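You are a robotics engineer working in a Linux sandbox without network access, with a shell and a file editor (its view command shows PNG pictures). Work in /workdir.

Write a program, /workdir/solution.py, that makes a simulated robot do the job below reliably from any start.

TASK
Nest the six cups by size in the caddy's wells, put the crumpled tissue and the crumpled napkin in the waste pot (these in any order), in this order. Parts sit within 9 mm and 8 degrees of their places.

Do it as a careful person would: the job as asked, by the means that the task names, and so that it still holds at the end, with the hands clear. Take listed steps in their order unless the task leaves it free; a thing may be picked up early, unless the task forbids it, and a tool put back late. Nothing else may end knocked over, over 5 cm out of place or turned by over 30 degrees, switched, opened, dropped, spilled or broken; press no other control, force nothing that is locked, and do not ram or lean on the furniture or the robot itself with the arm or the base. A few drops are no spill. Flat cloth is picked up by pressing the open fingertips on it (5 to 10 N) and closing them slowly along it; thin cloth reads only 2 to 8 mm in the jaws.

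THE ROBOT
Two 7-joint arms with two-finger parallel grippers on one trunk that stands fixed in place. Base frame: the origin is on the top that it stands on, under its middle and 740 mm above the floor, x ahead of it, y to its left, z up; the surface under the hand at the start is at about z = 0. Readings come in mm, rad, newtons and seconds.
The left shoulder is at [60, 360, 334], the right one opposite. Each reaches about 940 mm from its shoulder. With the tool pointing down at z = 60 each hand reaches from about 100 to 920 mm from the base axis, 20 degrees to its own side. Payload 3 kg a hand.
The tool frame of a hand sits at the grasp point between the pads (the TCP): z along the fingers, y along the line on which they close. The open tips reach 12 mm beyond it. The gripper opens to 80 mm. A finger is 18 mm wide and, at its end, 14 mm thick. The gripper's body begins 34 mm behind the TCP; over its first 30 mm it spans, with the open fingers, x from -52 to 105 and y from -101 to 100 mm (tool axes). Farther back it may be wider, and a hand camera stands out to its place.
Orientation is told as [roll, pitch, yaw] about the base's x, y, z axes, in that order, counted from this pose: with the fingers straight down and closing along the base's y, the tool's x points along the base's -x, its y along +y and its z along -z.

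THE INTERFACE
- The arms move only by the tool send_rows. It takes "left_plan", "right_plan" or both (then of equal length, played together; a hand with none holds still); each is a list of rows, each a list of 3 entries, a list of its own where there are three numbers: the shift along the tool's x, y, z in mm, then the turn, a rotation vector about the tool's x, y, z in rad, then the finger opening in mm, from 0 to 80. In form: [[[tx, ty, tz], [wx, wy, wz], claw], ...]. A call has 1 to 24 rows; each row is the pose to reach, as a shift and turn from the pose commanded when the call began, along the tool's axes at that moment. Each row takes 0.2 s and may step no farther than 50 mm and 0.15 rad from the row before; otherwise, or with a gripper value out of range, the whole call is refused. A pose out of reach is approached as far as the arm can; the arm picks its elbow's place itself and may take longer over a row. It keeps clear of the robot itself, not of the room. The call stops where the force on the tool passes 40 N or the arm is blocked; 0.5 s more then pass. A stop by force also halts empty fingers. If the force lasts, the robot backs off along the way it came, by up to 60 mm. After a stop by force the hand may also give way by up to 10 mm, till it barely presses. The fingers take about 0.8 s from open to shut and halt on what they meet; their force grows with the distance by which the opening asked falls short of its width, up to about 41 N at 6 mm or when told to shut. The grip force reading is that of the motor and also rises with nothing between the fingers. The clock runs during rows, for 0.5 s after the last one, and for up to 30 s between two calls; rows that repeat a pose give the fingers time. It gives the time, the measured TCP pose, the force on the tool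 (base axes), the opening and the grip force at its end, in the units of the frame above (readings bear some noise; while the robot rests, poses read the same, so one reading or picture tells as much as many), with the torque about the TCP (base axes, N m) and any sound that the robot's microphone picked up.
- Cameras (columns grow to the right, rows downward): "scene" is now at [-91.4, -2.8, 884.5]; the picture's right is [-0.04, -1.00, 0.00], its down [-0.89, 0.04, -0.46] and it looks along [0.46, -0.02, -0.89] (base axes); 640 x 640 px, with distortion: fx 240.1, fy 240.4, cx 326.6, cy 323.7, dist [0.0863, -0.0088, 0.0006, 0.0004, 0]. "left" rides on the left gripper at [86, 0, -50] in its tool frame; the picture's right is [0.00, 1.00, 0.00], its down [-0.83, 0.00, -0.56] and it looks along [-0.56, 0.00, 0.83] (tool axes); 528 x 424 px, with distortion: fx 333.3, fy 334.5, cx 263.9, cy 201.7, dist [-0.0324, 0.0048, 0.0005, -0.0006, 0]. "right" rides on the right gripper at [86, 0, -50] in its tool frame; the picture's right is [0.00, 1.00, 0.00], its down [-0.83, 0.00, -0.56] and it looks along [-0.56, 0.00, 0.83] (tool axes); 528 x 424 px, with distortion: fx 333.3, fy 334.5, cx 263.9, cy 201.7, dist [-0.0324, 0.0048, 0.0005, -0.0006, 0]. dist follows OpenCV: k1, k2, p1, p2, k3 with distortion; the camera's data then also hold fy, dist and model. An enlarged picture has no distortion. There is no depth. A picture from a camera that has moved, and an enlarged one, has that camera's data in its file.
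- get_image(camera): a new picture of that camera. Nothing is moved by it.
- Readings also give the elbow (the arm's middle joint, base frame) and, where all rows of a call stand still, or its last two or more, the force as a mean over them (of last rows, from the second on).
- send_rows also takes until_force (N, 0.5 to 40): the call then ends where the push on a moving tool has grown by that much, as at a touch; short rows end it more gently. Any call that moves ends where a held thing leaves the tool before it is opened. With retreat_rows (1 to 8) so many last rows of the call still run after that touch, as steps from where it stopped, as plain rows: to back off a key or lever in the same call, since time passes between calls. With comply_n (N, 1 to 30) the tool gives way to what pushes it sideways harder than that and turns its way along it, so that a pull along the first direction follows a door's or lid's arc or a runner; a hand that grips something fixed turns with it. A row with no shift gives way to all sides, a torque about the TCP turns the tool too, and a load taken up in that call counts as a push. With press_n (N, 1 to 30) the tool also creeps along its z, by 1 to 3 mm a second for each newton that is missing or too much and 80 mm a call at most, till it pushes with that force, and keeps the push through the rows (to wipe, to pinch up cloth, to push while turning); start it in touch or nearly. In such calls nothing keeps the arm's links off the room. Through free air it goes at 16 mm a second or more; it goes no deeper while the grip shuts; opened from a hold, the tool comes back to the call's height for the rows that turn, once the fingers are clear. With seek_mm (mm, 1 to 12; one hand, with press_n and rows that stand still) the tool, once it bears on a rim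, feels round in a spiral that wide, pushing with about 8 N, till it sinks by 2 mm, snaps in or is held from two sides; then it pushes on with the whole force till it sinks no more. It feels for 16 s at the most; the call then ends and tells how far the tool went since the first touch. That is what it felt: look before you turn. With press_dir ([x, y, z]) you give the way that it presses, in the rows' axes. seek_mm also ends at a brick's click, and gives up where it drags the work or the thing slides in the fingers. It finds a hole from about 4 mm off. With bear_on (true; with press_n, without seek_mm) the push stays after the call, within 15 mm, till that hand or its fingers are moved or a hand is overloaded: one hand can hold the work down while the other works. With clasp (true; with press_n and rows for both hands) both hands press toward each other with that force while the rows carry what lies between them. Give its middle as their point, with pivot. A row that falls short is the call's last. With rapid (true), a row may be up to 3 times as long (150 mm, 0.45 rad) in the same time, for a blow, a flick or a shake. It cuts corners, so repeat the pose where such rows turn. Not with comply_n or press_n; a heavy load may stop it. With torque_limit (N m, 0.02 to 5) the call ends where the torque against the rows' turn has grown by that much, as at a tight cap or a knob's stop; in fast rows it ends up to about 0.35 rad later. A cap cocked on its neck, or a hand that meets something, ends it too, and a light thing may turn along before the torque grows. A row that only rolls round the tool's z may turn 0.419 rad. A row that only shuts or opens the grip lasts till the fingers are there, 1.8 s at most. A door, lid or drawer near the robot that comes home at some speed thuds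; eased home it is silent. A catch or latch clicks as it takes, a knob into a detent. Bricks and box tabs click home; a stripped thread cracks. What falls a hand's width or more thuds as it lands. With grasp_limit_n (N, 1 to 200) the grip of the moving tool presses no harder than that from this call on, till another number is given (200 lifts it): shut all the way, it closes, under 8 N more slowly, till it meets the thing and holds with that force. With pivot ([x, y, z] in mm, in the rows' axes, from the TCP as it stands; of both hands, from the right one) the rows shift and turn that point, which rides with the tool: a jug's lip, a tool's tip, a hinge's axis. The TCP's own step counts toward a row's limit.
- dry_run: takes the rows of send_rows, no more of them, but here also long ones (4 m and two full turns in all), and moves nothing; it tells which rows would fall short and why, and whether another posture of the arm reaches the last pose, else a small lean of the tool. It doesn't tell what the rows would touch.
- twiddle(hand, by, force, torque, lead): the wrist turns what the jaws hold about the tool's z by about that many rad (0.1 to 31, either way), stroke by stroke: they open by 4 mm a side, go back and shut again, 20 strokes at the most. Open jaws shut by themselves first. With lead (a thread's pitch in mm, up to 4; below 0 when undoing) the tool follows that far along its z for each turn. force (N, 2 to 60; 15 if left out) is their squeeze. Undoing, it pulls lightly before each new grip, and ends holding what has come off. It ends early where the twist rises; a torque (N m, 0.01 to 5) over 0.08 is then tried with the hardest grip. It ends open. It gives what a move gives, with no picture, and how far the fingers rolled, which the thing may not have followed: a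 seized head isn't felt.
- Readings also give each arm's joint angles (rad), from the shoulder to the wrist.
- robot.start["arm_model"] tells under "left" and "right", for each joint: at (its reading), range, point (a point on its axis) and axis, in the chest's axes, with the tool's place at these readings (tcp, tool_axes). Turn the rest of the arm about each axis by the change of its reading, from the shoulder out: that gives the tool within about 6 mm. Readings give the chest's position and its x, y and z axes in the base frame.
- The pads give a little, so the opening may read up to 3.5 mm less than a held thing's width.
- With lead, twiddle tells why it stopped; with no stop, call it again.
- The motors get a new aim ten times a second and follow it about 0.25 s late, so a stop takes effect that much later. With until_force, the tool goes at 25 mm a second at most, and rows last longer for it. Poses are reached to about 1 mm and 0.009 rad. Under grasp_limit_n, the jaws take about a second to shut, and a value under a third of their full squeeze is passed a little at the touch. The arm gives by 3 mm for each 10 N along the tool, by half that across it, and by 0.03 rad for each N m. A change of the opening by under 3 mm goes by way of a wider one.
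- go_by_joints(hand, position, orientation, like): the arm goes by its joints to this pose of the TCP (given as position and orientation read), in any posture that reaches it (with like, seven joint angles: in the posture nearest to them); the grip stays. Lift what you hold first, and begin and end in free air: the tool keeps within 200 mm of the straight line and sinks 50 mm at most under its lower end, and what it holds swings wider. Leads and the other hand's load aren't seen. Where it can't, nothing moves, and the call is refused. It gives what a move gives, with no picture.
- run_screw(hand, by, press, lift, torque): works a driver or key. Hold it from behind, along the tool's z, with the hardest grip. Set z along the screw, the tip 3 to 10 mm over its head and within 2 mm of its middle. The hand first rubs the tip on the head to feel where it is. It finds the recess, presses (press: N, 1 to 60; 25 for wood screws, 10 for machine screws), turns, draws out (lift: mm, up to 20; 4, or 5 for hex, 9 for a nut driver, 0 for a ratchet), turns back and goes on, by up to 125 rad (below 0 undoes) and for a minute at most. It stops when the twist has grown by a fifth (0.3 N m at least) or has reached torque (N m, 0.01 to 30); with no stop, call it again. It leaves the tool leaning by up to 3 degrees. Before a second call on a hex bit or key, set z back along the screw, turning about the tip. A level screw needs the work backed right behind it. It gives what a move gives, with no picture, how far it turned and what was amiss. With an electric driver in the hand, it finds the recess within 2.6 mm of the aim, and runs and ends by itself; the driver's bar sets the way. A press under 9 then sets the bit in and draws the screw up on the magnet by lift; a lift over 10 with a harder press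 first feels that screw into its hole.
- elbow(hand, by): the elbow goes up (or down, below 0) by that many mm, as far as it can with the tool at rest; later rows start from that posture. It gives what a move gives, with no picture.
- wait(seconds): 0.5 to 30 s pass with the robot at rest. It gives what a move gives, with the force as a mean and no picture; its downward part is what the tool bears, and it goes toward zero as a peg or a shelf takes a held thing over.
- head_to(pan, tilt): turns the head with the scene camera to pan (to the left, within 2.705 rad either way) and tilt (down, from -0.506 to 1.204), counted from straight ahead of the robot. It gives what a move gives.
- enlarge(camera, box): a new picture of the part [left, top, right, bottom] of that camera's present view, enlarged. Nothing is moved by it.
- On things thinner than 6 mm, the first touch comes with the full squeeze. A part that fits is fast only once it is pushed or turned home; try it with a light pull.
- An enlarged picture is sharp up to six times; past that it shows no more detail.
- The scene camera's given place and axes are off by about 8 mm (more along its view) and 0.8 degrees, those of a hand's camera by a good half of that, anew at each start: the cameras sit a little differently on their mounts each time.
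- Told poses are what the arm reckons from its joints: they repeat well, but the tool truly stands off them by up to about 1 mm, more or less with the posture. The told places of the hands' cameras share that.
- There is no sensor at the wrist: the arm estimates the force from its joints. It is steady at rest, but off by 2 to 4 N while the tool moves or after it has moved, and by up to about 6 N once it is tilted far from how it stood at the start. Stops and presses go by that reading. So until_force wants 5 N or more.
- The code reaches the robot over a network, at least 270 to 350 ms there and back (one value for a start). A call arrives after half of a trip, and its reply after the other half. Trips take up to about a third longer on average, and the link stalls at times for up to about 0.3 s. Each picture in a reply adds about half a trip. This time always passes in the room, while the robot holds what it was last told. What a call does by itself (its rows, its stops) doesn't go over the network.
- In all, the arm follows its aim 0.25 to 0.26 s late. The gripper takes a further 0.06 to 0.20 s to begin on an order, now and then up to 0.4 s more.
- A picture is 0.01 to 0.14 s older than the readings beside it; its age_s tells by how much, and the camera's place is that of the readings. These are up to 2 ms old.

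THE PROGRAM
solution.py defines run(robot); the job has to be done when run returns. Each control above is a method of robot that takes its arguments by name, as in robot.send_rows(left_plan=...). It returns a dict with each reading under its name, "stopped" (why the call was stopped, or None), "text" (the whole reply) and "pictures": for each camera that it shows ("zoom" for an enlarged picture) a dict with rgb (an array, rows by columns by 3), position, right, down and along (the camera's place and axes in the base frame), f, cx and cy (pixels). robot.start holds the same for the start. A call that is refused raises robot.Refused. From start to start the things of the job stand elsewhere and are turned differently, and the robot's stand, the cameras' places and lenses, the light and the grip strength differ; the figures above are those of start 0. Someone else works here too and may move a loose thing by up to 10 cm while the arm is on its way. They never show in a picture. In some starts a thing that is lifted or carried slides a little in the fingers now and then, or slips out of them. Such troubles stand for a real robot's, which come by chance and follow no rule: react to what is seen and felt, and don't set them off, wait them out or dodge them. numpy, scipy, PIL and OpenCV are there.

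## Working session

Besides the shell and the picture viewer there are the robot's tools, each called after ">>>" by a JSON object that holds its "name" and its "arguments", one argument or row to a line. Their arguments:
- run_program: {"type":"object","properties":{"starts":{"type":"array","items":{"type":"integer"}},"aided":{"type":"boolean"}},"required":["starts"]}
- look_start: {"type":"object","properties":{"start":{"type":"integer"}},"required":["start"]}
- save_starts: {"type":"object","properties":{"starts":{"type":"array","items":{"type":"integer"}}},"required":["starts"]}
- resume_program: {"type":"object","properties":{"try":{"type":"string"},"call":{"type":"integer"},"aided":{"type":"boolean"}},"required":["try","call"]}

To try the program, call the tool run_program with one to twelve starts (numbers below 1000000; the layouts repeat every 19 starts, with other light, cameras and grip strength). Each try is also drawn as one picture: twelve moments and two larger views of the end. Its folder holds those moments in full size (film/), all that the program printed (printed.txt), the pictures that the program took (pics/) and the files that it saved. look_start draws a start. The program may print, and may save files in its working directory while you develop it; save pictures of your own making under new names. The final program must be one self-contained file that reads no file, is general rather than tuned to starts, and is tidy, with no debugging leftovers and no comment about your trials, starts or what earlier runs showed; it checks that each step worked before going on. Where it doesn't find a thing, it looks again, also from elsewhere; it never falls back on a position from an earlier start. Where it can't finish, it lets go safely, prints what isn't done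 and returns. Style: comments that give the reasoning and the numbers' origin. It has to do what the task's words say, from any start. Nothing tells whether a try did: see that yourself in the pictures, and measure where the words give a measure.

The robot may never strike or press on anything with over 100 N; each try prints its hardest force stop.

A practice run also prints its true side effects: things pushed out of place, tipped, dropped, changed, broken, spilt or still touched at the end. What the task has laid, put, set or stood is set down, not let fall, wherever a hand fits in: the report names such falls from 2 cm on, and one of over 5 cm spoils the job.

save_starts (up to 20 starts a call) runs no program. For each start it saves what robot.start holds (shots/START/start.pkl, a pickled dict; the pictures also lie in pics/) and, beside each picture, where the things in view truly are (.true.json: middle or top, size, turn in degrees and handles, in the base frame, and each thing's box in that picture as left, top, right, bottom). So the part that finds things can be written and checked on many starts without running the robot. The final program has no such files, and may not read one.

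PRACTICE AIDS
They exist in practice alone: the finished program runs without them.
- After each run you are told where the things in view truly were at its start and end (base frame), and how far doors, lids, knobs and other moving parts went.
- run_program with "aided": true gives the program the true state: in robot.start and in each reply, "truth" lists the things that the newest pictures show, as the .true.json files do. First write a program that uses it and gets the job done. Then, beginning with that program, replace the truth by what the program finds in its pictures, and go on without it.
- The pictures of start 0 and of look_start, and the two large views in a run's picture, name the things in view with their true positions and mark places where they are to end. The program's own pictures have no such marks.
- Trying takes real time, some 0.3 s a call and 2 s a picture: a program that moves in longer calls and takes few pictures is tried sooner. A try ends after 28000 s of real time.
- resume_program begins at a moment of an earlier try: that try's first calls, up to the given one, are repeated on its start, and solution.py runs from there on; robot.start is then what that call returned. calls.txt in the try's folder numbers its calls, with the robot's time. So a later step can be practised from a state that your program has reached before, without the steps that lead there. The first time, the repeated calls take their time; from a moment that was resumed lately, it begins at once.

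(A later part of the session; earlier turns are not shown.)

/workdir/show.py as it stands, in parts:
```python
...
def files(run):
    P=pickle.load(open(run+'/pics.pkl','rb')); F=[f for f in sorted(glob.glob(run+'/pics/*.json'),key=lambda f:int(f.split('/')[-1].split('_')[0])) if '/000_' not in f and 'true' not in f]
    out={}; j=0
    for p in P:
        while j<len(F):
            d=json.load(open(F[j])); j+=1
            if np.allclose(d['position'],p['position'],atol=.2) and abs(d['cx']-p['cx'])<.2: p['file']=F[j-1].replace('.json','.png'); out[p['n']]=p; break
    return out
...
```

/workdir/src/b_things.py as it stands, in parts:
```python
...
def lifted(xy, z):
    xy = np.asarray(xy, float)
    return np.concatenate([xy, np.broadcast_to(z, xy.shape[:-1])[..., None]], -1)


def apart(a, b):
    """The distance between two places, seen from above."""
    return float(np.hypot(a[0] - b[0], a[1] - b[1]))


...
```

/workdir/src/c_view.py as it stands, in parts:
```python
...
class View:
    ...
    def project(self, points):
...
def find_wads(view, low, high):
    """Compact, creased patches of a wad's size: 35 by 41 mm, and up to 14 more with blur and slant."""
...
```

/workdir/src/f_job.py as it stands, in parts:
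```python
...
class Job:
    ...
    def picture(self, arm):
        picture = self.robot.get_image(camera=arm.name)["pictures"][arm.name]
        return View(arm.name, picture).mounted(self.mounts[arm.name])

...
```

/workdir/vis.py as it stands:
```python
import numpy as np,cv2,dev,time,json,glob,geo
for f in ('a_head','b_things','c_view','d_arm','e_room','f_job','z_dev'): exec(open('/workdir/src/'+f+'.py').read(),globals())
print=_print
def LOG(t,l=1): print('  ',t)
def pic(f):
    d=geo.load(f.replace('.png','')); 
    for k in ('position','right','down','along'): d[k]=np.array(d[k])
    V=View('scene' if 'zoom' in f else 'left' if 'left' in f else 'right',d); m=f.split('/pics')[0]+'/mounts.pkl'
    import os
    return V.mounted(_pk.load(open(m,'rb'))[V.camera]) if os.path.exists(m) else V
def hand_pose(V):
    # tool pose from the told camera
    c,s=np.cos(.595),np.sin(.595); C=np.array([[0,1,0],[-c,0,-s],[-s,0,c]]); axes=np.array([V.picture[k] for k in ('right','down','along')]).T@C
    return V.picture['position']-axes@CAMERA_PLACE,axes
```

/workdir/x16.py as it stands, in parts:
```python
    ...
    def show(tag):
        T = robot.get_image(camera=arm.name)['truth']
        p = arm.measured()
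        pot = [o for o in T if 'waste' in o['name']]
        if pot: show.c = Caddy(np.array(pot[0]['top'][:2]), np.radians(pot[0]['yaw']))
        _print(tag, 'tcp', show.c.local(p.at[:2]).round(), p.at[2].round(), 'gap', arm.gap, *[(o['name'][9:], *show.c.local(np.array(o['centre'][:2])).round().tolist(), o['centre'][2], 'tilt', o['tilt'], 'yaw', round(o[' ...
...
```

>>> {"name": "run_program", "arguments": {
  "starts": [509,419,421,422,423,424,425,426,428,410,411,412]
}}

```text
start 509: the program ran to its end; ended at 569 s after 292 calls; force stops 0; side effects: none; picture: runs/066_start509/film.png
truly, at the start (base frame, mm): cup caddy middle [201.0, 43.0, 35.0], turned 22.0 degrees; small used cup middle [189.0, -162.0, 34.0], turned -175.0 degrees; small used cup middle [531.0, 61.0, 34.0], turned 26.0 degrees; small used cup middle [425.0, -2.0, 34.0], turned -105.0 degrees; large used cup middle [292.0, 288.0, 78.0], turned -108.0 degrees; large used cup middle [511.0, 219.0, 78.0], turned -83.0 degrees; large used cup middle [465.0, -253.0, 78.0], turned 67.0 degrees; crumpled tissue middle [193.0, -263.0, 14.0], turned 140.0 degrees; waste pot top [276.0, 73.0, 14.0], turned 22.0 degrees; crumpled napkin middle [322.0, 447.0, 12.0], turned -49.0 degrees
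truly, at the end (base frame, mm): cup caddy middle [201.0, 43.0, 35.0], turned 22.0 degrees; small used cup middle [200.0, 42.0, 70.0], turned 144.0 degrees; large used cup middle [127.0, 13.0, 122.0], turned -48.0 degrees; large used cup middle [127.0, 13.0, 105.0], turned -53.0 degrees; large used cup middle [127.0, 13.0, 92.0], turned 68.0 degrees; crumpled tissue middle [256.0, 60.0, 29.0], turned 131.0 degrees; waste pot top [276.0, 73.0, 14.0], turned 22.0 degrees; crumpled napkin middle [292.0, 80.0, 26.0], turned -29.0 degrees
The job is done.

start 419: the program ran to its end; ended at 673 s after 359 calls; force stops 0; side effects: none; picture: runs/066_start419/film.png
truly, at the start (base frame, mm): cup caddy middle [325.0, -100.0, 35.0], turned -90.0 degrees; small used cup middle [167.0, -220.0, 34.0], turned 20.0 degrees; small used cup middle [591.0, -97.0, 34.0], turned 71.0 degrees; small used cup middle [444.0, -240.0, 34.0], turned -76.0 degrees; large used cup middle [163.0, 124.0, 78.0], turned -160.0 degrees; large used cup middle [533.0, 105.0, 78.0], turned 142.0 degrees; large used cup middle [340.0, -310.0, 78.0], turned -84.0 degrees; crumpled tissue middle [310.0, -413.0, 14.0], turned 25.0 degrees; waste pot top [325.0, -181.0, 14.0], turned -90.0 degrees; crumpled napkin middle [298.0, 326.0, 12.0], turned 133.0 degrees
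truly, at the end (base frame, mm): cup caddy middle [325.0, -100.0, 35.0], turned -90.0 degrees; small used cup middle [327.0, -100.0, 71.0], turned -84.0 degrees; small used cup middle [327.0, -100.0, 48.0], turned 40.0 degrees; small used cup middle [327.0, -100.0, 60.0], turned -76.0 degrees; large used cup middle [326.0, -22.0, 121.0], turned 156.0 degrees; large used cup middle [326.0, -22.0, 92.0], turned 142.0 degrees; large used cup middle [326.0, -22.0, 105.0], turned -38.0 degrees; crumpled tissue middle [327.0, -163.0, 39.0], turned 103.0 degrees; waste pot top [325.0, -181.0, 14.0], turned -90.0 degrees; crumpled napkin middle [327.0, -199.0, 26.0], turned 69.0 degrees
Setback: the small cup is no longer where it was.
The job is done.

start 421: the program ran to its end; ended at 679 s after 360 calls; force stops 0; side effects: none; picture: runs/066_start421/film.png
truly, at the start (base frame, mm): cup caddy middle [278.0, -61.0, 35.0], turned -103.0 degrees; small used cup middle [356.0, -318.0, 34.0], turned 103.0 degrees; small used cup middle [419.0, -112.0, 34.0], turned 69.0 degrees; small used cup middle [525.0, -75.0, 34.0], turned -83.0 degrees; large used cup middle [130.0, 159.0, 78.0], turned -41.0 degrees; large used cup middle [473.0, 105.0, 78.0], turned -110.0 degrees; large used cup middle [502.0, -288.0, 78.0], turned -4.0 degrees; crumpled tissue middle [263.0, -433.0, 14.0], turned 112.0 degrees; waste pot top [260.0, -140.0, 14.0], turned -103.0 degrees; crumpled napkin middle [401.0, 309.0, 12.0], turned 35.0 degrees
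truly, at the end (base frame, mm): cup caddy middle [278.0, -61.0, 35.0], turned -103.0 degrees; small used cup middle [278.0, -61.0, 67.0], turned 118.0 degrees; small used cup middle [278.0, -61.0, 48.0], turned 61.0 degrees; small used cup middle [278.0, -61.0, 57.0], turned -83.0 degrees; large used cup middle [296.0, 16.0, 123.0], turned -42.0 degrees; large used cup middle [296.0, 16.0, 106.0], turned -103.0 degrees; large used cup middle [296.0, 16.0, 92.0], turned 3.0 degrees; crumpled tissue middle [258.0, -118.0, 32.0], turned -143.0 degrees; waste pot top [260.0, -140.0, 14.0], turned -103.0 degrees; crumpled napkin middle [257.0, -153.0, 26.0], turned -95.0 degrees
Setback: the large cup is no longer where it was.
The job is done.

start 422: the program ran to its end; ended at 631 s after 330 calls; force stops 0; side effects: none; picture: runs/066_start422/film.png
truly, at the start (base frame, mm): cup caddy middle [312.0, -26.0, 35.0], turned -114.0 degrees; small used cup middle [111.0, -125.0, 34.0], turned 1.0 degrees; small used cup middle [557.0, -3.0, 34.0], turned -108.0 degrees; small used cup middle [513.0, -135.0, 34.0], turned 75.0 degrees; large used cup middle [132.0, 98.0, 78.0], turned 74.0 degrees; large used cup middle [502.0, 182.0, 78.0], turned -177.0 degrees; large used cup middle [394.0, -298.0, 78.0], turned -29.0 degrees; crumpled tissue middle [256.0, -205.0, 14.0], turned -140.0 degrees; waste pot top [279.0, -100.0, 14.0], turned -114.0 degrees; crumpled napkin middle [233.0, 301.0, 12.0], turned -124.0 degrees
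truly, at the end (base frame, mm): cup caddy middle [312.0, -26.0, 35.0], turned -114.0 degrees; small used cup middle [311.0, -27.0, 67.0], turned 0.0 degrees; small used cup middle [311.0, -27.0, 57.0], turned -107.0 degrees; small used cup middle [311.0, -27.0, 48.0], turned 73.0 degrees; large used cup middle [345.0, 46.0, 105.0], turned 76.0 degrees; large used cup middle [345.0, 46.0, 92.0], turned -176.0 degrees; large used cup middle [345.0, 46.0, 118.0], turned -31.0 degrees; crumpled tissue middle [280.0, -85.0, 31.0], turned 154.0 degrees; waste pot top [279.0, -100.0, 14.0], turned -114.0 degrees; crumpled napkin middle [272.0, -116.0, 26.0], turned 120.0 degrees
Setback: the large cup is no longer where it was.
The job is done.

start 423: the program ran to its end; ended at 944 s after 469 calls; force stops 9, the hardest at 40 N; side effects: none; picture: runs/066_start423/film.png
truly, at the start (base frame, mm): cup caddy middle [186.0, -82.0, 35.0], turned -176.0 degrees; small used cup middle [110.0, -220.0, 34.0], turned 123.0 degrees; small used cup middle [388.0, -30.0, 34.0], turned -132.0 degrees; small used cup middle [459.0, -134.0, 34.0], turned 111.0 degrees; large used cup middle [294.0, 131.0, 78.0], turned -64.0 degrees; large used cup middle [484.0, 158.0, 78.0], turned 151.0 degrees; large used cup middle [354.0, -257.0, 78.0], turned 164.0 degrees; crumpled tissue middle [210.0, -266.0, 14.0], turned 164.0 degrees; waste pot top [105.0, -87.0, 14.0], turned -176.0 degrees; crumpled napkin middle [215.0, 268.0, 12.0], turned 54.0 degrees
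truly, at the end (base frame, mm): cup caddy middle [185.0, -81.0, 35.0], turned -177.0 degrees; small used cup middle [186.0, -81.0, 68.0], turned -33.0 degrees; small used cup middle [186.0, -81.0, 48.0], turned -136.0 degrees; small used cup middle [186.0, -81.0, 59.0], turned 111.0 degrees; large used cup middle [265.0, -77.0, 123.0], turned -65.0 degrees; large used cup middle [265.0, -77.0, 92.0], turned 151.0 degrees; large used cup middle [265.0, -77.0, 107.0], turned 165.0 degrees; crumpled tissue middle [97.0, -83.0, 30.0], turned 14.0 degrees; waste pot top [104.0, -84.0, 14.0], turned -177.0 degrees; crumpled napkin middle [129.0, -84.0, 31.0], turned 86.0 degrees
Setback: the left arm stopped short (out of reach).
Setback: the left arm stopped short (stopped in row 5 (left hand): the force on the tool passed its limit at 40 N (the readings are from after the stop); the commanded pose is now the measured one).
Setback: the left arm stopped short (stopped in row 14 (left hand): the force on the tool passed its limit at 40 N (the readings are from after the stop); the commanded pose is now the measured one).
Setback: the right arm stopped short (stopped in row 6 (right hand): the force on the tool passed its limit at 40 N (the readings are from after the stop); the commanded pose is now the measured one).
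Setback: the left arm stopped short (stopped in row 5 (left hand): the force on the tool passed its limit at 40 N (the readings are from after the stop); the commanded pose is now the measured one).
Setback: the left arm stopped short (stopped in row 5 (left hand): the force on the tool passed its limit at 40 N (the readings are from after the stop); the commanded pose is now the measured one).
Setback: the left arm stopped short (stopped in row 5 (left hand): the force on the tool passed its limit at 40 N (the readings are from after the stop); the commanded pose is now the measured one).
Setback: the left arm stopped short (stopped in row 15 (left hand): the force on the tool passed its limit at 40 N (the readings are from after the stop); the commanded pose is now the measured one).
Setback: the right arm stopped short (stopped in row 4 (right hand): the force on the tool passed its limit at 40 N (the readings are from after the stop); the commanded pose is now the measured one).
Not done: only 1 of the 2 paper wads are in the caddy.
The job could not be finished and checked.

start 424: the program ran to its end; ended at 605 s after 291 calls; force stops 0; side effects: none; picture: runs/066_start424/film.png
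truly, at the start (base frame, mm): cup caddy middle [321.0, -12.0, 35.0], turned 64.0 degrees; small used cup middle [122.0, -90.0, 34.0], turned 176.0 degrees; small used cup middle [513.0, 49.0, 34.0], turned -127.0 degrees; small used cup middle [486.0, -134.0, 34.0], turned 34.0 degrees; large used cup middle [106.0, 141.0, 78.0], turned -134.0 degrees; large used cup middle [577.0, 172.0, 78.0], turned 170.0 degrees; large used cup middle [332.0, -246.0, 78.0], turned 146.0 degrees; crumpled tissue middle [456.0, -302.0, 14.0], turned 78.0 degrees; waste pot top [357.0, 61.0, 14.0], turned 64.0 degrees; crumpled napkin middle [314.0, 346.0, 12.0], turned -117.0 degrees
truly, at the end (base frame, mm): cup caddy middle [321.0, -12.0, 35.0], turned 64.0 degrees; small used cup middle [320.0, -11.0, 70.0], turned 101.0 degrees; small used cup middle [320.0, -11.0, 59.0], turned -129.0 degrees; small used cup middle [320.0, -11.0, 48.0], turned 28.0 degrees; large used cup middle [286.0, -83.0, 119.0], turned -179.0 degrees; large used cup middle [286.0, -82.0, 92.0], turned 167.0 degrees; large used cup middle [286.0, -82.0, 103.0], turned 149.0 degrees; crumpled tissue middle [364.0, 74.0, 28.0], turned 65.0 degrees; waste pot top [357.0, 61.0, 14.0], turned 64.0 degrees; crumpled napkin middle [356.0, 41.0, 30.0], turned -56.0 degrees
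The job is done.

start 425: the program ran to its end; ended at 616 s after 336 calls; force stops 0; side effects: none; picture: runs/066_start425/film.png
truly, at the start (base frame, mm): cup caddy middle [283.0, 4.0, 35.0], turned -94.0 degrees; small used cup middle [164.0, -144.0, 34.0], turned -69.0 degrees; small used cup middle [427.0, -52.0, 34.0], turned -99.0 degrees; small used cup middle [531.0, -14.0, 34.0], turned -152.0 degrees; large used cup middle [198.0, 239.0, 78.0], turned -61.0 degrees; large used cup middle [631.0, 148.0, 78.0], turned -40.0 degrees; large used cup middle [434.0, -255.0, 78.0], turned -18.0 degrees; crumpled tissue middle [287.0, -258.0, 14.0], turned -148.0 degrees; waste pot top [277.0, -76.0, 14.0], turned -94.0 degrees; crumpled napkin middle [509.0, 236.0, 12.0], turned 122.0 degrees
truly, at the end (base frame, mm): cup caddy middle [283.0, 4.0, 35.0], turned -94.0 degrees; small used cup middle [282.0, 3.0, 69.0], turned -139.0 degrees; small used cup middle [282.0, 3.0, 48.0], turned -94.0 degrees; small used cup middle [282.0, 3.0, 57.0], turned -148.0 degrees; large used cup middle [289.0, 83.0, 126.0], turned -61.0 degrees; large used cup middle [289.0, 83.0, 109.0], turned -31.0 degrees; large used cup middle [289.0, 83.0, 92.0], turned -25.0 degrees; crumpled tissue middle [283.0, -59.0, 34.0], turned 95.0 degrees; waste pot top [277.0, -76.0, 14.0], turned -94.0 degrees; crumpled napkin middle [275.0, -91.0, 26.0], turned 59.0 degrees
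The job is done.

start 426: the program ran to its end; ended at 648 s after 336 calls; force stops 0; side effects: none; picture: runs/066_start426/film.png
truly, at the start (base frame, mm): cup caddy middle [263.0, 58.0, 35.0], turned -88.0 degrees; small used cup middle [272.0, -240.0, 34.0], turned -179.0 degrees; small used cup middle [413.0, 139.0, 34.0], turned -71.0 degrees; small used cup middle [408.0, -85.0, 34.0], turned 35.0 degrees; large used cup middle [229.0, 326.0, 78.0], turned -122.0 degrees; large used cup middle [471.0, 273.0, 78.0], turned -89.0 degrees; large used cup middle [392.0, -212.0, 78.0], turned 92.0 degrees; crumpled tissue middle [258.0, -335.0, 14.0], turned 167.0 degrees; waste pot top [266.0, -23.0, 14.0], turned -88.0 degrees; crumpled napkin middle [360.0, 298.0, 12.0], turned 111.0 degrees
truly, at the end (base frame, mm): cup caddy middle [263.0, 58.0, 35.0], turned -88.0 degrees; small used cup middle [264.0, 58.0, 69.0], turned 119.0 degrees; small used cup middle [264.0, 58.0, 48.0], turned -70.0 degrees; small used cup middle [264.0, 58.0, 60.0], turned 29.0 degrees; large used cup middle [260.0, 138.0, 123.0], turned -121.0 degrees; large used cup middle [260.0, 138.0, 108.0], turned -60.0 degrees; large used cup middle [260.0, 138.0, 92.0], turned 88.0 degrees; crumpled tissue middle [264.0, -9.0, 33.0], turned 47.0 degrees; waste pot top [266.0, -23.0, 14.0], turned -88.0 degrees; crumpled napkin middle [265.0, -42.0, 26.0], turned 12.0 degrees
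The job is done.

start 428: the program ran to its end; ended at 627 s after 310 calls; force stops 0; side effects: none; picture: runs/066_start428/film.png
truly, at the start (base frame, mm): cup caddy middle [366.0, -40.0, 35.0], turned -87.0 degrees; small used cup middle [343.0, -313.0, 34.0], turned 10.0 degrees; small used cup middle [552.0, 0.0, 34.0], turned 81.0 degrees; small used cup middle [542.0, -96.0, 34.0], turned 168.0 degrees; large used cup middle [206.0, 187.0, 78.0], turned 51.0 degrees; large used cup middle [544.0, 176.0, 78.0], turned -158.0 degrees; large used cup middle [471.0, -281.0, 78.0], turned 58.0 degrees; crumpled tissue middle [211.0, -308.0, 14.0], turned -74.0 degrees; waste pot top [370.0, -121.0, 14.0], turned -87.0 degrees; crumpled napkin middle [405.0, 281.0, 12.0], turned -145.0 degrees
truly, at the end (base frame, mm): cup caddy middle [366.0, -40.0, 35.0], turned -87.0 degrees; small used cup middle [367.0, -40.0, 67.0], turned 40.0 degrees; small used cup middle [367.0, -40.0, 57.0], turned 75.0 degrees; small used cup middle [367.0, -40.0, 48.0], turned 165.0 degrees; large used cup middle [363.0, 39.0, 116.0], turned 68.0 degrees; large used cup middle [363.0, 39.0, 105.0], turned -154.0 degrees; large used cup middle [363.0, 39.0, 92.0], turned 62.0 degrees; crumpled tissue middle [366.0, -100.0, 31.0], turned -12.0 degrees; waste pot top [370.0, -121.0, 14.0], turned -87.0 degrees; crumpled napkin middle [371.0, -134.0, 26.0], turned 99.0 degrees
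Setback: the small cup is no longer where it was.
The job is done.

start 410: the program ran to its end; ended at 591 s after 292 calls; force stops 0; side effects: none; picture: runs/066_start410/film.png
truly, at the start (base frame, mm): cup caddy middle [293.0, 50.0, 35.0], turned -93.0 degrees; small used cup middle [151.0, -154.0, 34.0], turned 28.0 degrees; small used cup middle [477.0, 50.0, 34.0], turned 132.0 degrees; small used cup middle [495.0, -171.0, 34.0], turned 106.0 degrees; large used cup middle [355.0, 306.0, 78.0], turned -111.0 degrees; large used cup middle [579.0, 200.0, 78.0], turned -122.0 degrees; large used cup middle [384.0, -171.0, 78.0], turned 95.0 degrees; crumpled tissue middle [435.0, -354.0, 14.0], turned 149.0 degrees; waste pot top [289.0, -31.0, 14.0], turned -93.0 degrees; crumpled napkin middle [344.0, 429.0, 12.0], turned -90.0 degrees
truly, at the end (base frame, mm): cup caddy middle [293.0, 50.0, 35.0], turned -93.0 degrees; small used cup middle [294.0, 50.0, 57.0], turned -28.0 degrees; small used cup middle [294.0, 50.0, 48.0], turned 134.0 degrees; small used cup middle [294.0, 50.0, 66.0], turned 98.0 degrees; large used cup middle [296.0, 129.0, 119.0], turned 158.0 degrees; large used cup middle [296.0, 129.0, 105.0], turned -128.0 degrees; large used cup middle [296.0, 129.0, 92.0], turned 104.0 degrees; crumpled tissue middle [303.0, -15.0, 29.0], turned -74.0 degrees; waste pot top [289.0, -31.0, 14.0], turned -93.0 degrees; crumpled napkin middle [286.0, -45.0, 26.0], turned 153.0 degrees
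The job is done.

start 411: the program ran to its end; ended at 737 s after 402 calls; force stops 0; side effects: none; picture: runs/066_start411/film.png
truly, at the start (base frame, mm): cup caddy middle [260.0, -37.0, 35.0], turned 42.0 degrees; small used cup middle [182.0, -237.0, 34.0], turned 68.0 degrees; small used cup middle [600.0, 14.0, 34.0], turned 149.0 degrees; small used cup middle [478.0, 11.0, 34.0], turned -113.0 degrees; large used cup middle [195.0, 250.0, 78.0], turned 151.0 degrees; large used cup middle [346.0, 178.0, 78.0], turned -163.0 degrees; large used cup middle [363.0, -316.0, 78.0], turned 149.0 degrees; crumpled tissue middle [232.0, -329.0, 14.0], turned -153.0 degrees; waste pot top [319.0, 17.0, 14.0], turned 42.0 degrees; crumpled napkin middle [426.0, 335.0, 12.0], turned -103.0 degrees
truly, at the end (base frame, mm): cup caddy middle [213.0, 35.0, 35.0], turned 55.0 degrees; small used cup middle [212.0, 34.0, 69.0], turned 68.0 degrees; small used cup middle [212.0, 34.0, 57.0], turned 149.0 degrees; small used cup middle [212.0, 34.0, 48.0], turned -121.0 degrees; large used cup middle [169.0, -29.0, 118.0], turned -180.0 degrees; large used cup middle [169.0, -29.0, 92.0], turned -162.0 degrees; large used cup middle [169.0, -29.0, 105.0], turned 163.0 degrees; crumpled tissue middle [256.0, 83.0, 32.0], turned -140.0 degrees; waste pot top [260.0, 102.0, 14.0], turned 55.0 degrees; crumpled napkin middle [270.0, 117.0, 26.0], turned 70.0 degrees
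Setback: the small cup isn't seen in its stack.
The job is done.

start 412: the program ran to its end; ended at 702 s after 377 calls; force stops 0; side effects: none; picture: runs/066_start412/film.png
truly, at the start (base frame, mm): cup caddy middle [269.0, 72.0, 35.0], turned -82.0 degrees; small used cup middle [296.0, -134.0, 34.0], turned -157.0 degrees; small used cup middle [582.0, 77.0, 34.0], turned -138.0 degrees; small used cup middle [467.0, -5.0, 34.0], turned -154.0 degrees; large used cup middle [217.0, 298.0, 78.0], turned -127.0 degrees; large used cup middle [517.0, 225.0, 78.0], turned 176.0 degrees; large used cup middle [506.0, -152.0, 78.0], turned -30.0 degrees; crumpled tissue middle [302.0, -294.0, 14.0], turned 112.0 degrees; waste pot top [280.0, -8.0, 14.0], turned -82.0 degrees; crumpled napkin middle [387.0, 411.0, 12.0], turned -141.0 degrees
truly, at the end (base frame, mm): cup caddy middle [269.0, 72.0, 35.0], turned -82.0 degrees; small used cup middle [269.0, 71.0, 69.0], turned -121.0 degrees; small used cup middle [269.0, 71.0, 48.0], turned -129.0 degrees; small used cup middle [269.0, 71.0, 57.0], turned -147.0 degrees; large used cup middle [257.0, 150.0, 121.0], turned -142.0 degrees; large used cup middle [257.0, 150.0, 106.0], turned 114.0 degrees; large used cup middle [257.0, 150.0, 92.0], turned -32.0 degrees; crumpled tissue middle [275.0, 15.0, 35.0], turned 54.0 degrees; waste pot top [280.0, -8.0, 14.0], turned -82.0 degrees; crumpled napkin middle [283.0, -16.0, 26.0], turned 103.0 degrees
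Setback: the small cup is no longer where it was.
Setback: there is no room round the paper wad.
Setback: there is no room round the paper wad.
The job is done.
```

```bash
cd /workdir; grep -v "score\|contrast\|dry " runs/066_start423/log.txt | awk '/paper wad at/{f=1} f' | sed 's/stopped in row/row/; s/the force on the tool passed its limit at//; s/(the readings.*//' | cut -c1-190 | head -52
```

```text
 530.8 #275 plan left paper wad at [215. 266.] cost 27.2 pick yaw -0.52 lean 0.60 room 23 place yaw 0.06 lean [-0. -0.] z 48 room 11 refusals 3 spot None
 535.4 #277 seen paper wad [214.5 266. ] err None
 535.4 #281 plan left paper wad at [214. 266.] cost 28.8 pick yaw -0.79 lean 0.60 room 23 place yaw -3.08 lean [0. 0.] z 70 room 16 refusals 3 spot None
 542.4 #284 seen paper wad [214. 266.] err None
 549.6 #289 wad gap 38.0 alike 0.93 
 561.1 #295 plan left paper wad at [214. 266.] cost 18.6 pick yaw -3.08 lean -0.00 room 103 place yaw 0.06 lean [-0. -0.] z 48 room 11 refusals 1 spot None
 578.5 #299 short left goal [ 93.3 -88.6 109. ] now [ 93.5 -88.7 168.9]: None
 578.5 #300 pot edge 30 points, [1.35 1.75]
 588.5 #303 pot gap 38.0 z 51.7 short 0.8 off [ 0.4 -0.6  0.1]
 595.2 #307 short left goal [ 93.3 -88.6 250. ] now [ 93.2 -88.7 159.2]: None
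 595.2 #307 move setback: the left arm stopped short (out of reach)
 595.2 #307 Setback: the left arm stopped short (out of reach).
 622.1 #317 searching
 627.3 #320 searching
 632.4 #323 searching
 637.8 #326 searching
 645.6 #328 survey caddy [187. -82.] -176 err None p[735 168] p[ 209 -266]
 650.6 #331 plan left paper wad at [735. 168.] cost 20.4 pick yaw -3.14 lean 0.45 room 33 place yaw -3.08 lean [0. 0.] z 70 room 16 refusals 1 spot None
 657.9 #333 STOP send_rows row 5 (left hand):  40 N 
 657.9 #333 short left goal [735.  168.5 250. ] now [648.2 371.7 369.6]: row 5 (left hand):  40 N 
 657.9 #333 move setback: the left arm stopped short (row 5 (left hand):  40 N 
 658.9 #334 Setback: the left arm stopped short (row 5 (left hand):  40 N 
 667.6 #339 survey caddy [187. -82.] -176 err None p[ 208 -266] p[735 168]
 674.7 #342 plan right paper wad at [ 208. -266.] cost 15.0 pick yaw -0.26 lean 0.60 room 13 place yaw -0.26 lean [0.  0.3] z 17 room 36 refusals 1 spot [440.   0.]
 679.3 #344 seen paper wad [ 210. -266.] err None
 679.3 #345 plan right paper wad at [ 210. -266.] cost 10.4 pick yaw -0.26 lean 0.60 room 13 place yaw 0.00 lean [0.  0.3] z 17 room 39 refusals 0 spot [440.   0.]
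 684.6 #348 seen paper wad [ 211.5 -266. ] err None
 692.3 #353 wad gap 33.1 alike 0.94 
 705.7 #358 short right goal [440.    0.   15.6] now [ 4.407e+02 -1.000e-01  1.910e+01]: row 4 (right hand): the force on the tool changed by as much as was asked; the commanded pose now lie
 716.7 #364 survey caddy [187. -82.] -176 err None p[442   0] p[735 168]
 726.4 #368 plan right paper wad at [442.  -0.] cost 19.5 pick yaw 0.00 lean 0.30 room 39 place yaw 3.21 lean [0.  0.2] z 53 room 13 refusals 2 spot None
 732.1 #370 seen paper wad [443.5   1.5] err None
 732.1 #371 plan right paper wad at [444.   2.] cost 19.3 pick yaw 0.00 lean 0.30 room 39 place yaw 3.21 lean [0.  0.2] z 53 room 13 refusals 0 spot None
 737.3 #374 seen paper wad [443.5   1. ] err None
 744.9 #379 wad gap 32.9 alike 0.89 
 757.8 #387 plan right paper wad at [444.   1.] cost 29.4 pick yaw 3.20 lean 0.20 room 126 place yaw 3.20 lean [0.12 0.2 ] z 53 room 7 refusals 3 spot None
 769.0 #391 pot edge 23 points, [1.37 1.93]
 775.0 #394 pot gap 32.9 z 53.0 short -0.5 off [-0.1  0.1  0.1]
 782.9 #399 pot change [3702, 3026, 2415, 1746]
 800.2 #405 survey caddy [186. -81.] -177 err None p[735 168]
 808.6 #408 plan left paper wad at [735. 168.] cost 20.8 pick yaw -0.79 lean 0.00 room 20 place yaw 0.05 lean [-0.  -0.1] z 62 room 9 refusals 1 spot None
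 812.9 #409 STOP send_rows row 14 (left hand):  40 N 
 812.9 #409 short left goal [735.  168.5 250. ] now [688.1 276.8 313.9]: row 14 (left hand):  40 N 
 812.9 #409 move setback: the left arm stopped short (row 14 (left hand):  40 N 
 813.9 #410 Setback: the left arm stopped short (row 14 (left hand):  40 N 
 821.2 #415 survey caddy [186. -81.] -177 err None p[735 168]
 829.2 #418 plan right paper wad at [735. 168.] cost 21.5 pick yaw 3.67 lean 0.45 room 33 place yaw 3.19 lean [0.  0.3] z 57 room 8 refusals 1 spot None
 837.0 #420 STOP send_rows row 6 (right hand):  40 N 
 837.0 #420 short right goal [735.  168.5 250. ] now [ 650.3 -171.3  368.7]: row 6 (right hand):  40 N 
 837.0 #420 move setback: the right arm stopped short (row 6 (right hand):  40 N 
 838.1 #421 Setback: the right arm stopped short (row 6 (right hand):  40 N 
 844.5 #425 survey caddy [186. -81.] -177 err None p[735 168]
```

```bash
cd /workdir; grep -v "score\|contrast\|dry \|seen \|ring again" runs/066_start411/log.txt | sed -n 2,22p | cut -c1-170;  grep "seated\|pressed\|under load\|stack off" runs/066_start425/log.txt | tail -13 | cut -c1-100
```

```text
  96.0 #44 survey caddy [260. -38.] 43 err None l[346 178] l[194 250] l[ 364 -317] s[600  15] s[478  11] s[ 183 -238] p[425 333] p[ 232 -328]
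  96.0 #45 plan left small cup at [478.  11.] cost 0.5 pick yaw -2.88 lean 0.00 room 44 place yaw -2.88 lean [0. 0.] z 80 room 44 refusals 0 spot None
 119.6 #55 spread gap 22.9 bias -1.0
 121.8 #57 hold slid -0.5 gap 22.9
 127.3 #60 hold slid 0.0 gap 22.9
 127.3 #60 mouth (([259., -38.]), ([-1. , -0.5]), (0.25), (1.0))
 130.3 #62 hold slid -0.5 gap 22.9
 130.3 #62 mouth None
 133.1 #65 plan left small cup at [478.  11.] cost 0.8 pick yaw -2.88 lean 0.00 room 156 place yaw -2.88 lean [0. 0.] z 80 room 44 refusals 0 spot None
 135.8 #67 hold slid -0.5 gap 23.2
 135.8 #67 mouth (([212.2,  32.8]), ([5.5, 7. ]), (-0.75), (0.72))
 138.9 #69 hold slid -1.0 gap 23.2
 138.9 #69 mouth (([211.8,  34.6]), ([-0.4,  1.8]), (1.0), (0.61))
 143.1 #71 short left goal [212.2  32.8  79.2] now [212.6  33.2  80.3]: stopped in row 4 (left hand): the force on the tool changed by as much as was asked; the commanded
 143.1 #71 seated short 1.1 force [-0.3 -0.5 -0.8]
 168.5 #83 stack off [0.2 2.1] rim over [  1.8  -7.2 -16.2]
 168.5 #83 recount small cup 1
 183.6 #89 recount large cup 0
 193.1 #94 survey caddy [213.  35.] 55 err None l[346 178] l[194 250] l[ 364 -317] s[600  15] s[ 183 -238] p[425 332] p[ 232 -328]
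 193.1 #95 plan right small cup at [600.  15.] cost 0.9 pick yaw 2.36 lean 0.15 room 29 place yaw 2.36 lean [0.   0.15] z 89 room 34 refusals 0 spot None
 213.9 #104 spread gap 22.6 bias 0.5
 181.1 #93 stack off [-0.8 -0.6] rim over [ 9.  0. -9.]
 231.2 #119 seated short 4.2 force [-1.9 -0.5  1.2]
 234.7 #122 stack off [-2.2 -2.1] rim over [20.7 11.7  2.7]
 284.2 #147 seated short 0.8 force [-1.1  2.4  1.5]
 287.9 #150 stack off [-2.8  1.2] rim over [  0. -13. -26.]
 340.4 #174 seated short 4.8 force [-0.7  0.7  2.2]
 343.9 #177 stack off [-1.9  1.3] rim over [16.4  3.4 -9.6]
 450.8 #248 seated short 10.2 force [-0.4  0.5  2. ]
 453.6 #249 under load z 198.9 force [-0.9 -5.6 29.5]
 454.6 #250 pressed z 199.1 to 8.9 force [ 0.1 -0.2  9.3]
 457.8 #253 stack off [-1.5  1.3] rim over [32.6 19.6  6.6]
 606.2 #331 stack off [-1.8 -1.8] rim over [22. 13.  4.]
 608.7 #334 stack off [-1.9  0.8] rim over [32.9 19.9  6.9]
```

View /workdir/runs/066_start423/film.png

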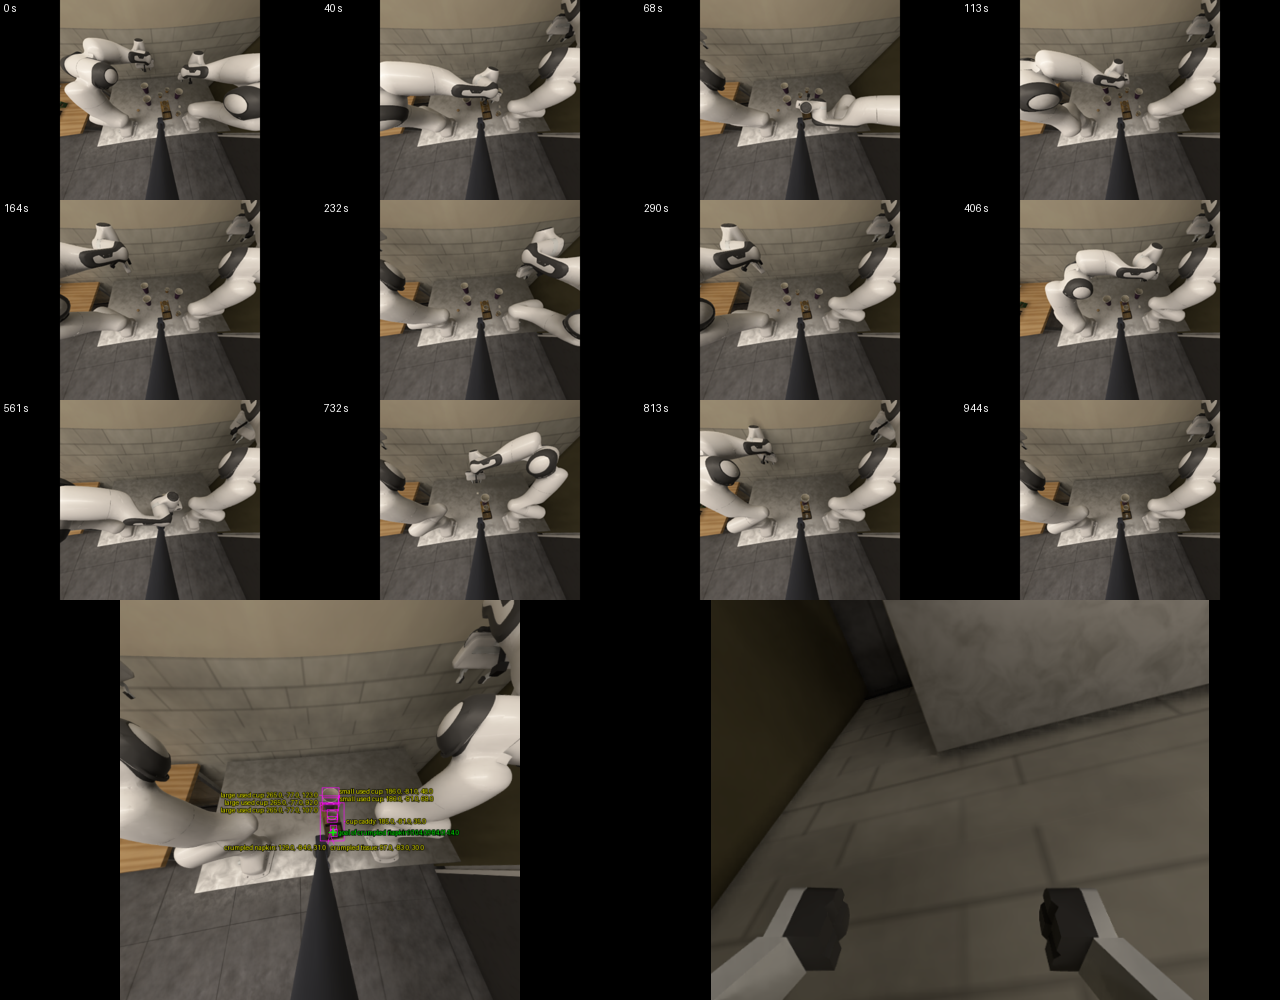

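```bash
cd /workdir; cat > t45.py <<'E'
from vis import *
import vis, show, sys
vis.LOG=lambda t,l=1: None
ims=[]
for run,lo,hi,at in (('066_start423',317,327,(735,168)),('063_start409',350,389,(364,-417)),('063_start409',548,606,(132,245))):
    P=show.files('runs/'+run)
    for n,p in P.items():
        if lo<=n<=hi and 'zoom' not in p['file']:
            V=pic(p['file'])
            for w in find_wads(V,np.array(at)-30.,np.array(at)+30.):
                if apart(w.at,at)<20:
                    ray=lifted(w.at,13.)-V.position; print(run,n,w.at,np.ptp(w.outline,axis=0),'dist',np.linalg.norm(ray).round(),'slant',np.degrees(np.arctan2(np.hypot(*ray[:2]),-ray[2])).round())
                    im=V.picture['rgb'].copy(); cv2.polylines(im,[V.project(lifted(w.outline,13.)).astype(np.int32)],True,(255,0,0)); ims.append(im)
cv2.imwrite('m.png',np.hstack(ims[:3])[...,::-1])
E
python3 t45.py; ls start0 start0/pics; grep -B3 -A3 "no room round" runs/066_start412/log.txt | grep -v score | cut -c1-190 | head -24
```

```text
063_start409 604 [131.5 245. ] [29. 36.] dist 334.0 slant 13.0
start0:
pics

start0/pics:
000_left.json
000_left.png
000_right.json
000_right.png
000_scene.json
000_scene.png
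 533.7 #278 dry left of 6: left hand would fall short: row 4, 5, 6 (row 4: the arm would meet the other arm; short by 141.0 mm and 0.175 rad; another posture of the arm reaches the last pose
 533.7 #279 dry left of 6: left hand would fall short: row 4, 5, 6 (row 4: the arm would meet the other arm; short by 145.0 mm and 0.175 rad; another posture of the arm reaches the last pose
 533.7 #280 dry left of 6: left hand would fall short: row 4, 5, 6 (row 4: the arm would meet the other arm; short by 144.0 mm and 0.157 rad; another posture of the arm reaches the last pose
 533.7 #280 move setback: there is no room round the paper wad
 539.8 #281 Setback: there is no room round the paper wad.
 550.8 #287 survey caddy [269.  72.] -82 err None p[ 300 -294]
 557.0 #289 plan left paper wad at [ 300. -294.] cost 11.9 pick yaw -1.05 lean 0.00 room 48 place yaw -1.44 lean [0.  0.3] z 57 room 8 refusals 0 spot None
--
 564.6 #302 dry left of 6: left hand would fall short: row 4, 5, 6 (row 4: the arm would meet the other arm; short by 143.0 mm and 0.157 rad; another posture of the arm reaches the last pose
 564.6 #303 dry left of 6: left hand would fall short: row 4, 5, 6 (row 4: the arm would meet the other arm; short by 145.0 mm and 0.157 rad; another posture of the arm reaches the last pose
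 564.6 #304 dry left of 6: left hand would fall short: row 4, 5, 6 (row 4: the arm would meet the other arm; short by 144.0 mm and 0.157 rad; another posture of the arm reaches the last pose
 564.6 #304 move setback: there is no room round the paper wad
 570.5 #305 Setback: there is no room round the paper wad.
 581.2 #311 survey caddy [269.  72.] -82 err None p[ 300 -294]
 587.5 #313 dry left of 11: left hand would fall short: row 5, 6, 7, 8 (row 5: the arm would meet the other arm; short by 24.0 mm and 0.122 rad; another posture of the arm reaches the last p
```

View /workdir/m.png

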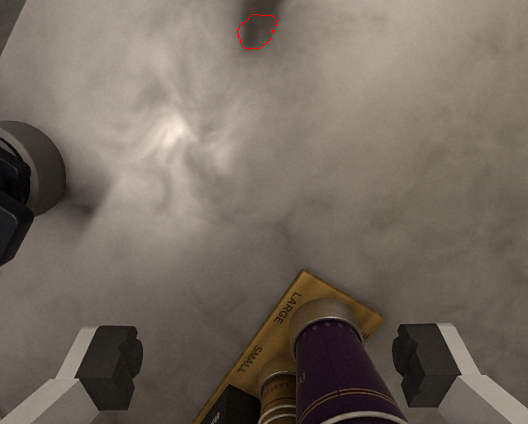

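View /workdir/start0/pics/000_right.png

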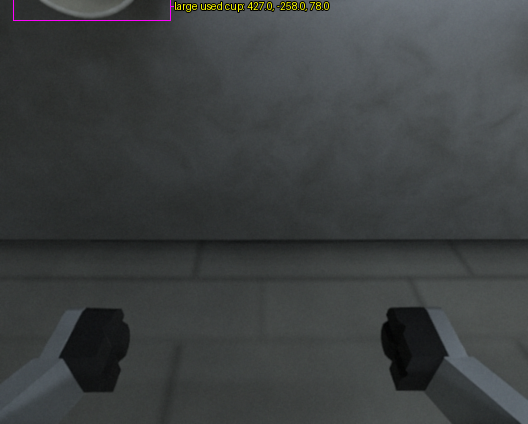

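```bash
cd /workdir; awk '$1>505 && $1<540' runs/066_start412/log.txt | grep -v score | cut -c1-150 | awk 'NR<12 || NR%6==0'; python3 - <<'E'
from PIL import Image
im=Image.open('start0/pics/000_scene.png').crop((190,250,640,400)); im.resize((1350,450),Image.LANCZOS).save('m.png')
E
```

```text
 509.8 #258 pot change [3423, 2542, 1779, 1143]
 519.9 #263 survey caddy [269.  72.] -82 err None p[ 300 -294]
 526.1 #265 plan left paper wad at [ 300. -294.] cost 10.8 pick yaw -0.79 lean 0.15 room 44 place yaw -1.44 lean [0.  0.3] z 57 room 8 refusals 0 spot
 533.7 #268 seen paper wad [ 302.5 -293.5] err None
 533.7 #269 dry left of 6: left hand would fall short: row 4, 5, 6 (row 4: the arm would meet the other arm; short by 144.0 mm and 0.157 rad; another 
 533.7 #270 dry left of 6: left hand would fall short: row 4, 5, 6 (row 4: the arm would meet the other arm; short by 144.0 mm and 0.192 rad; another 
 533.7 #271 dry left of 6: left hand would fall short: row 4, 5, 6 (row 4: the arm would meet the other arm; short by 141.0 mm and 0.175 rad; another 
 533.7 #272 dry left of 6: left hand would fall short: row 4, 5, 6 (row 4: the arm would meet the other arm; short by 145.0 mm and 0.175 rad; another 
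 533.7 #273 dry left of 6: left hand would fall short: row 4, 5, 6 (row 4: the arm would meet the other arm; short by 144.0 mm and 0.192 rad; another 
 533.7 #274 dry left of 6: left hand would fall short: row 4, 5, 6 (row 4: the arm would meet the other arm; short by 145.0 mm and 0.227 rad; another 
 533.7 #275 dry left of 6: left hand would fall short: row 4, 5, 6 (row 4: the arm would meet the other arm; short by 140.0 mm and 0.209 rad; another 
 533.7 #276 dry left of 6: left hand would fall short: row 4, 5, 6 (row 4: the arm would meet the other arm; short by 144.0 mm and 0.157 rad; another 
 539.8 #281 Setback: there is no room round the paper wad.
```

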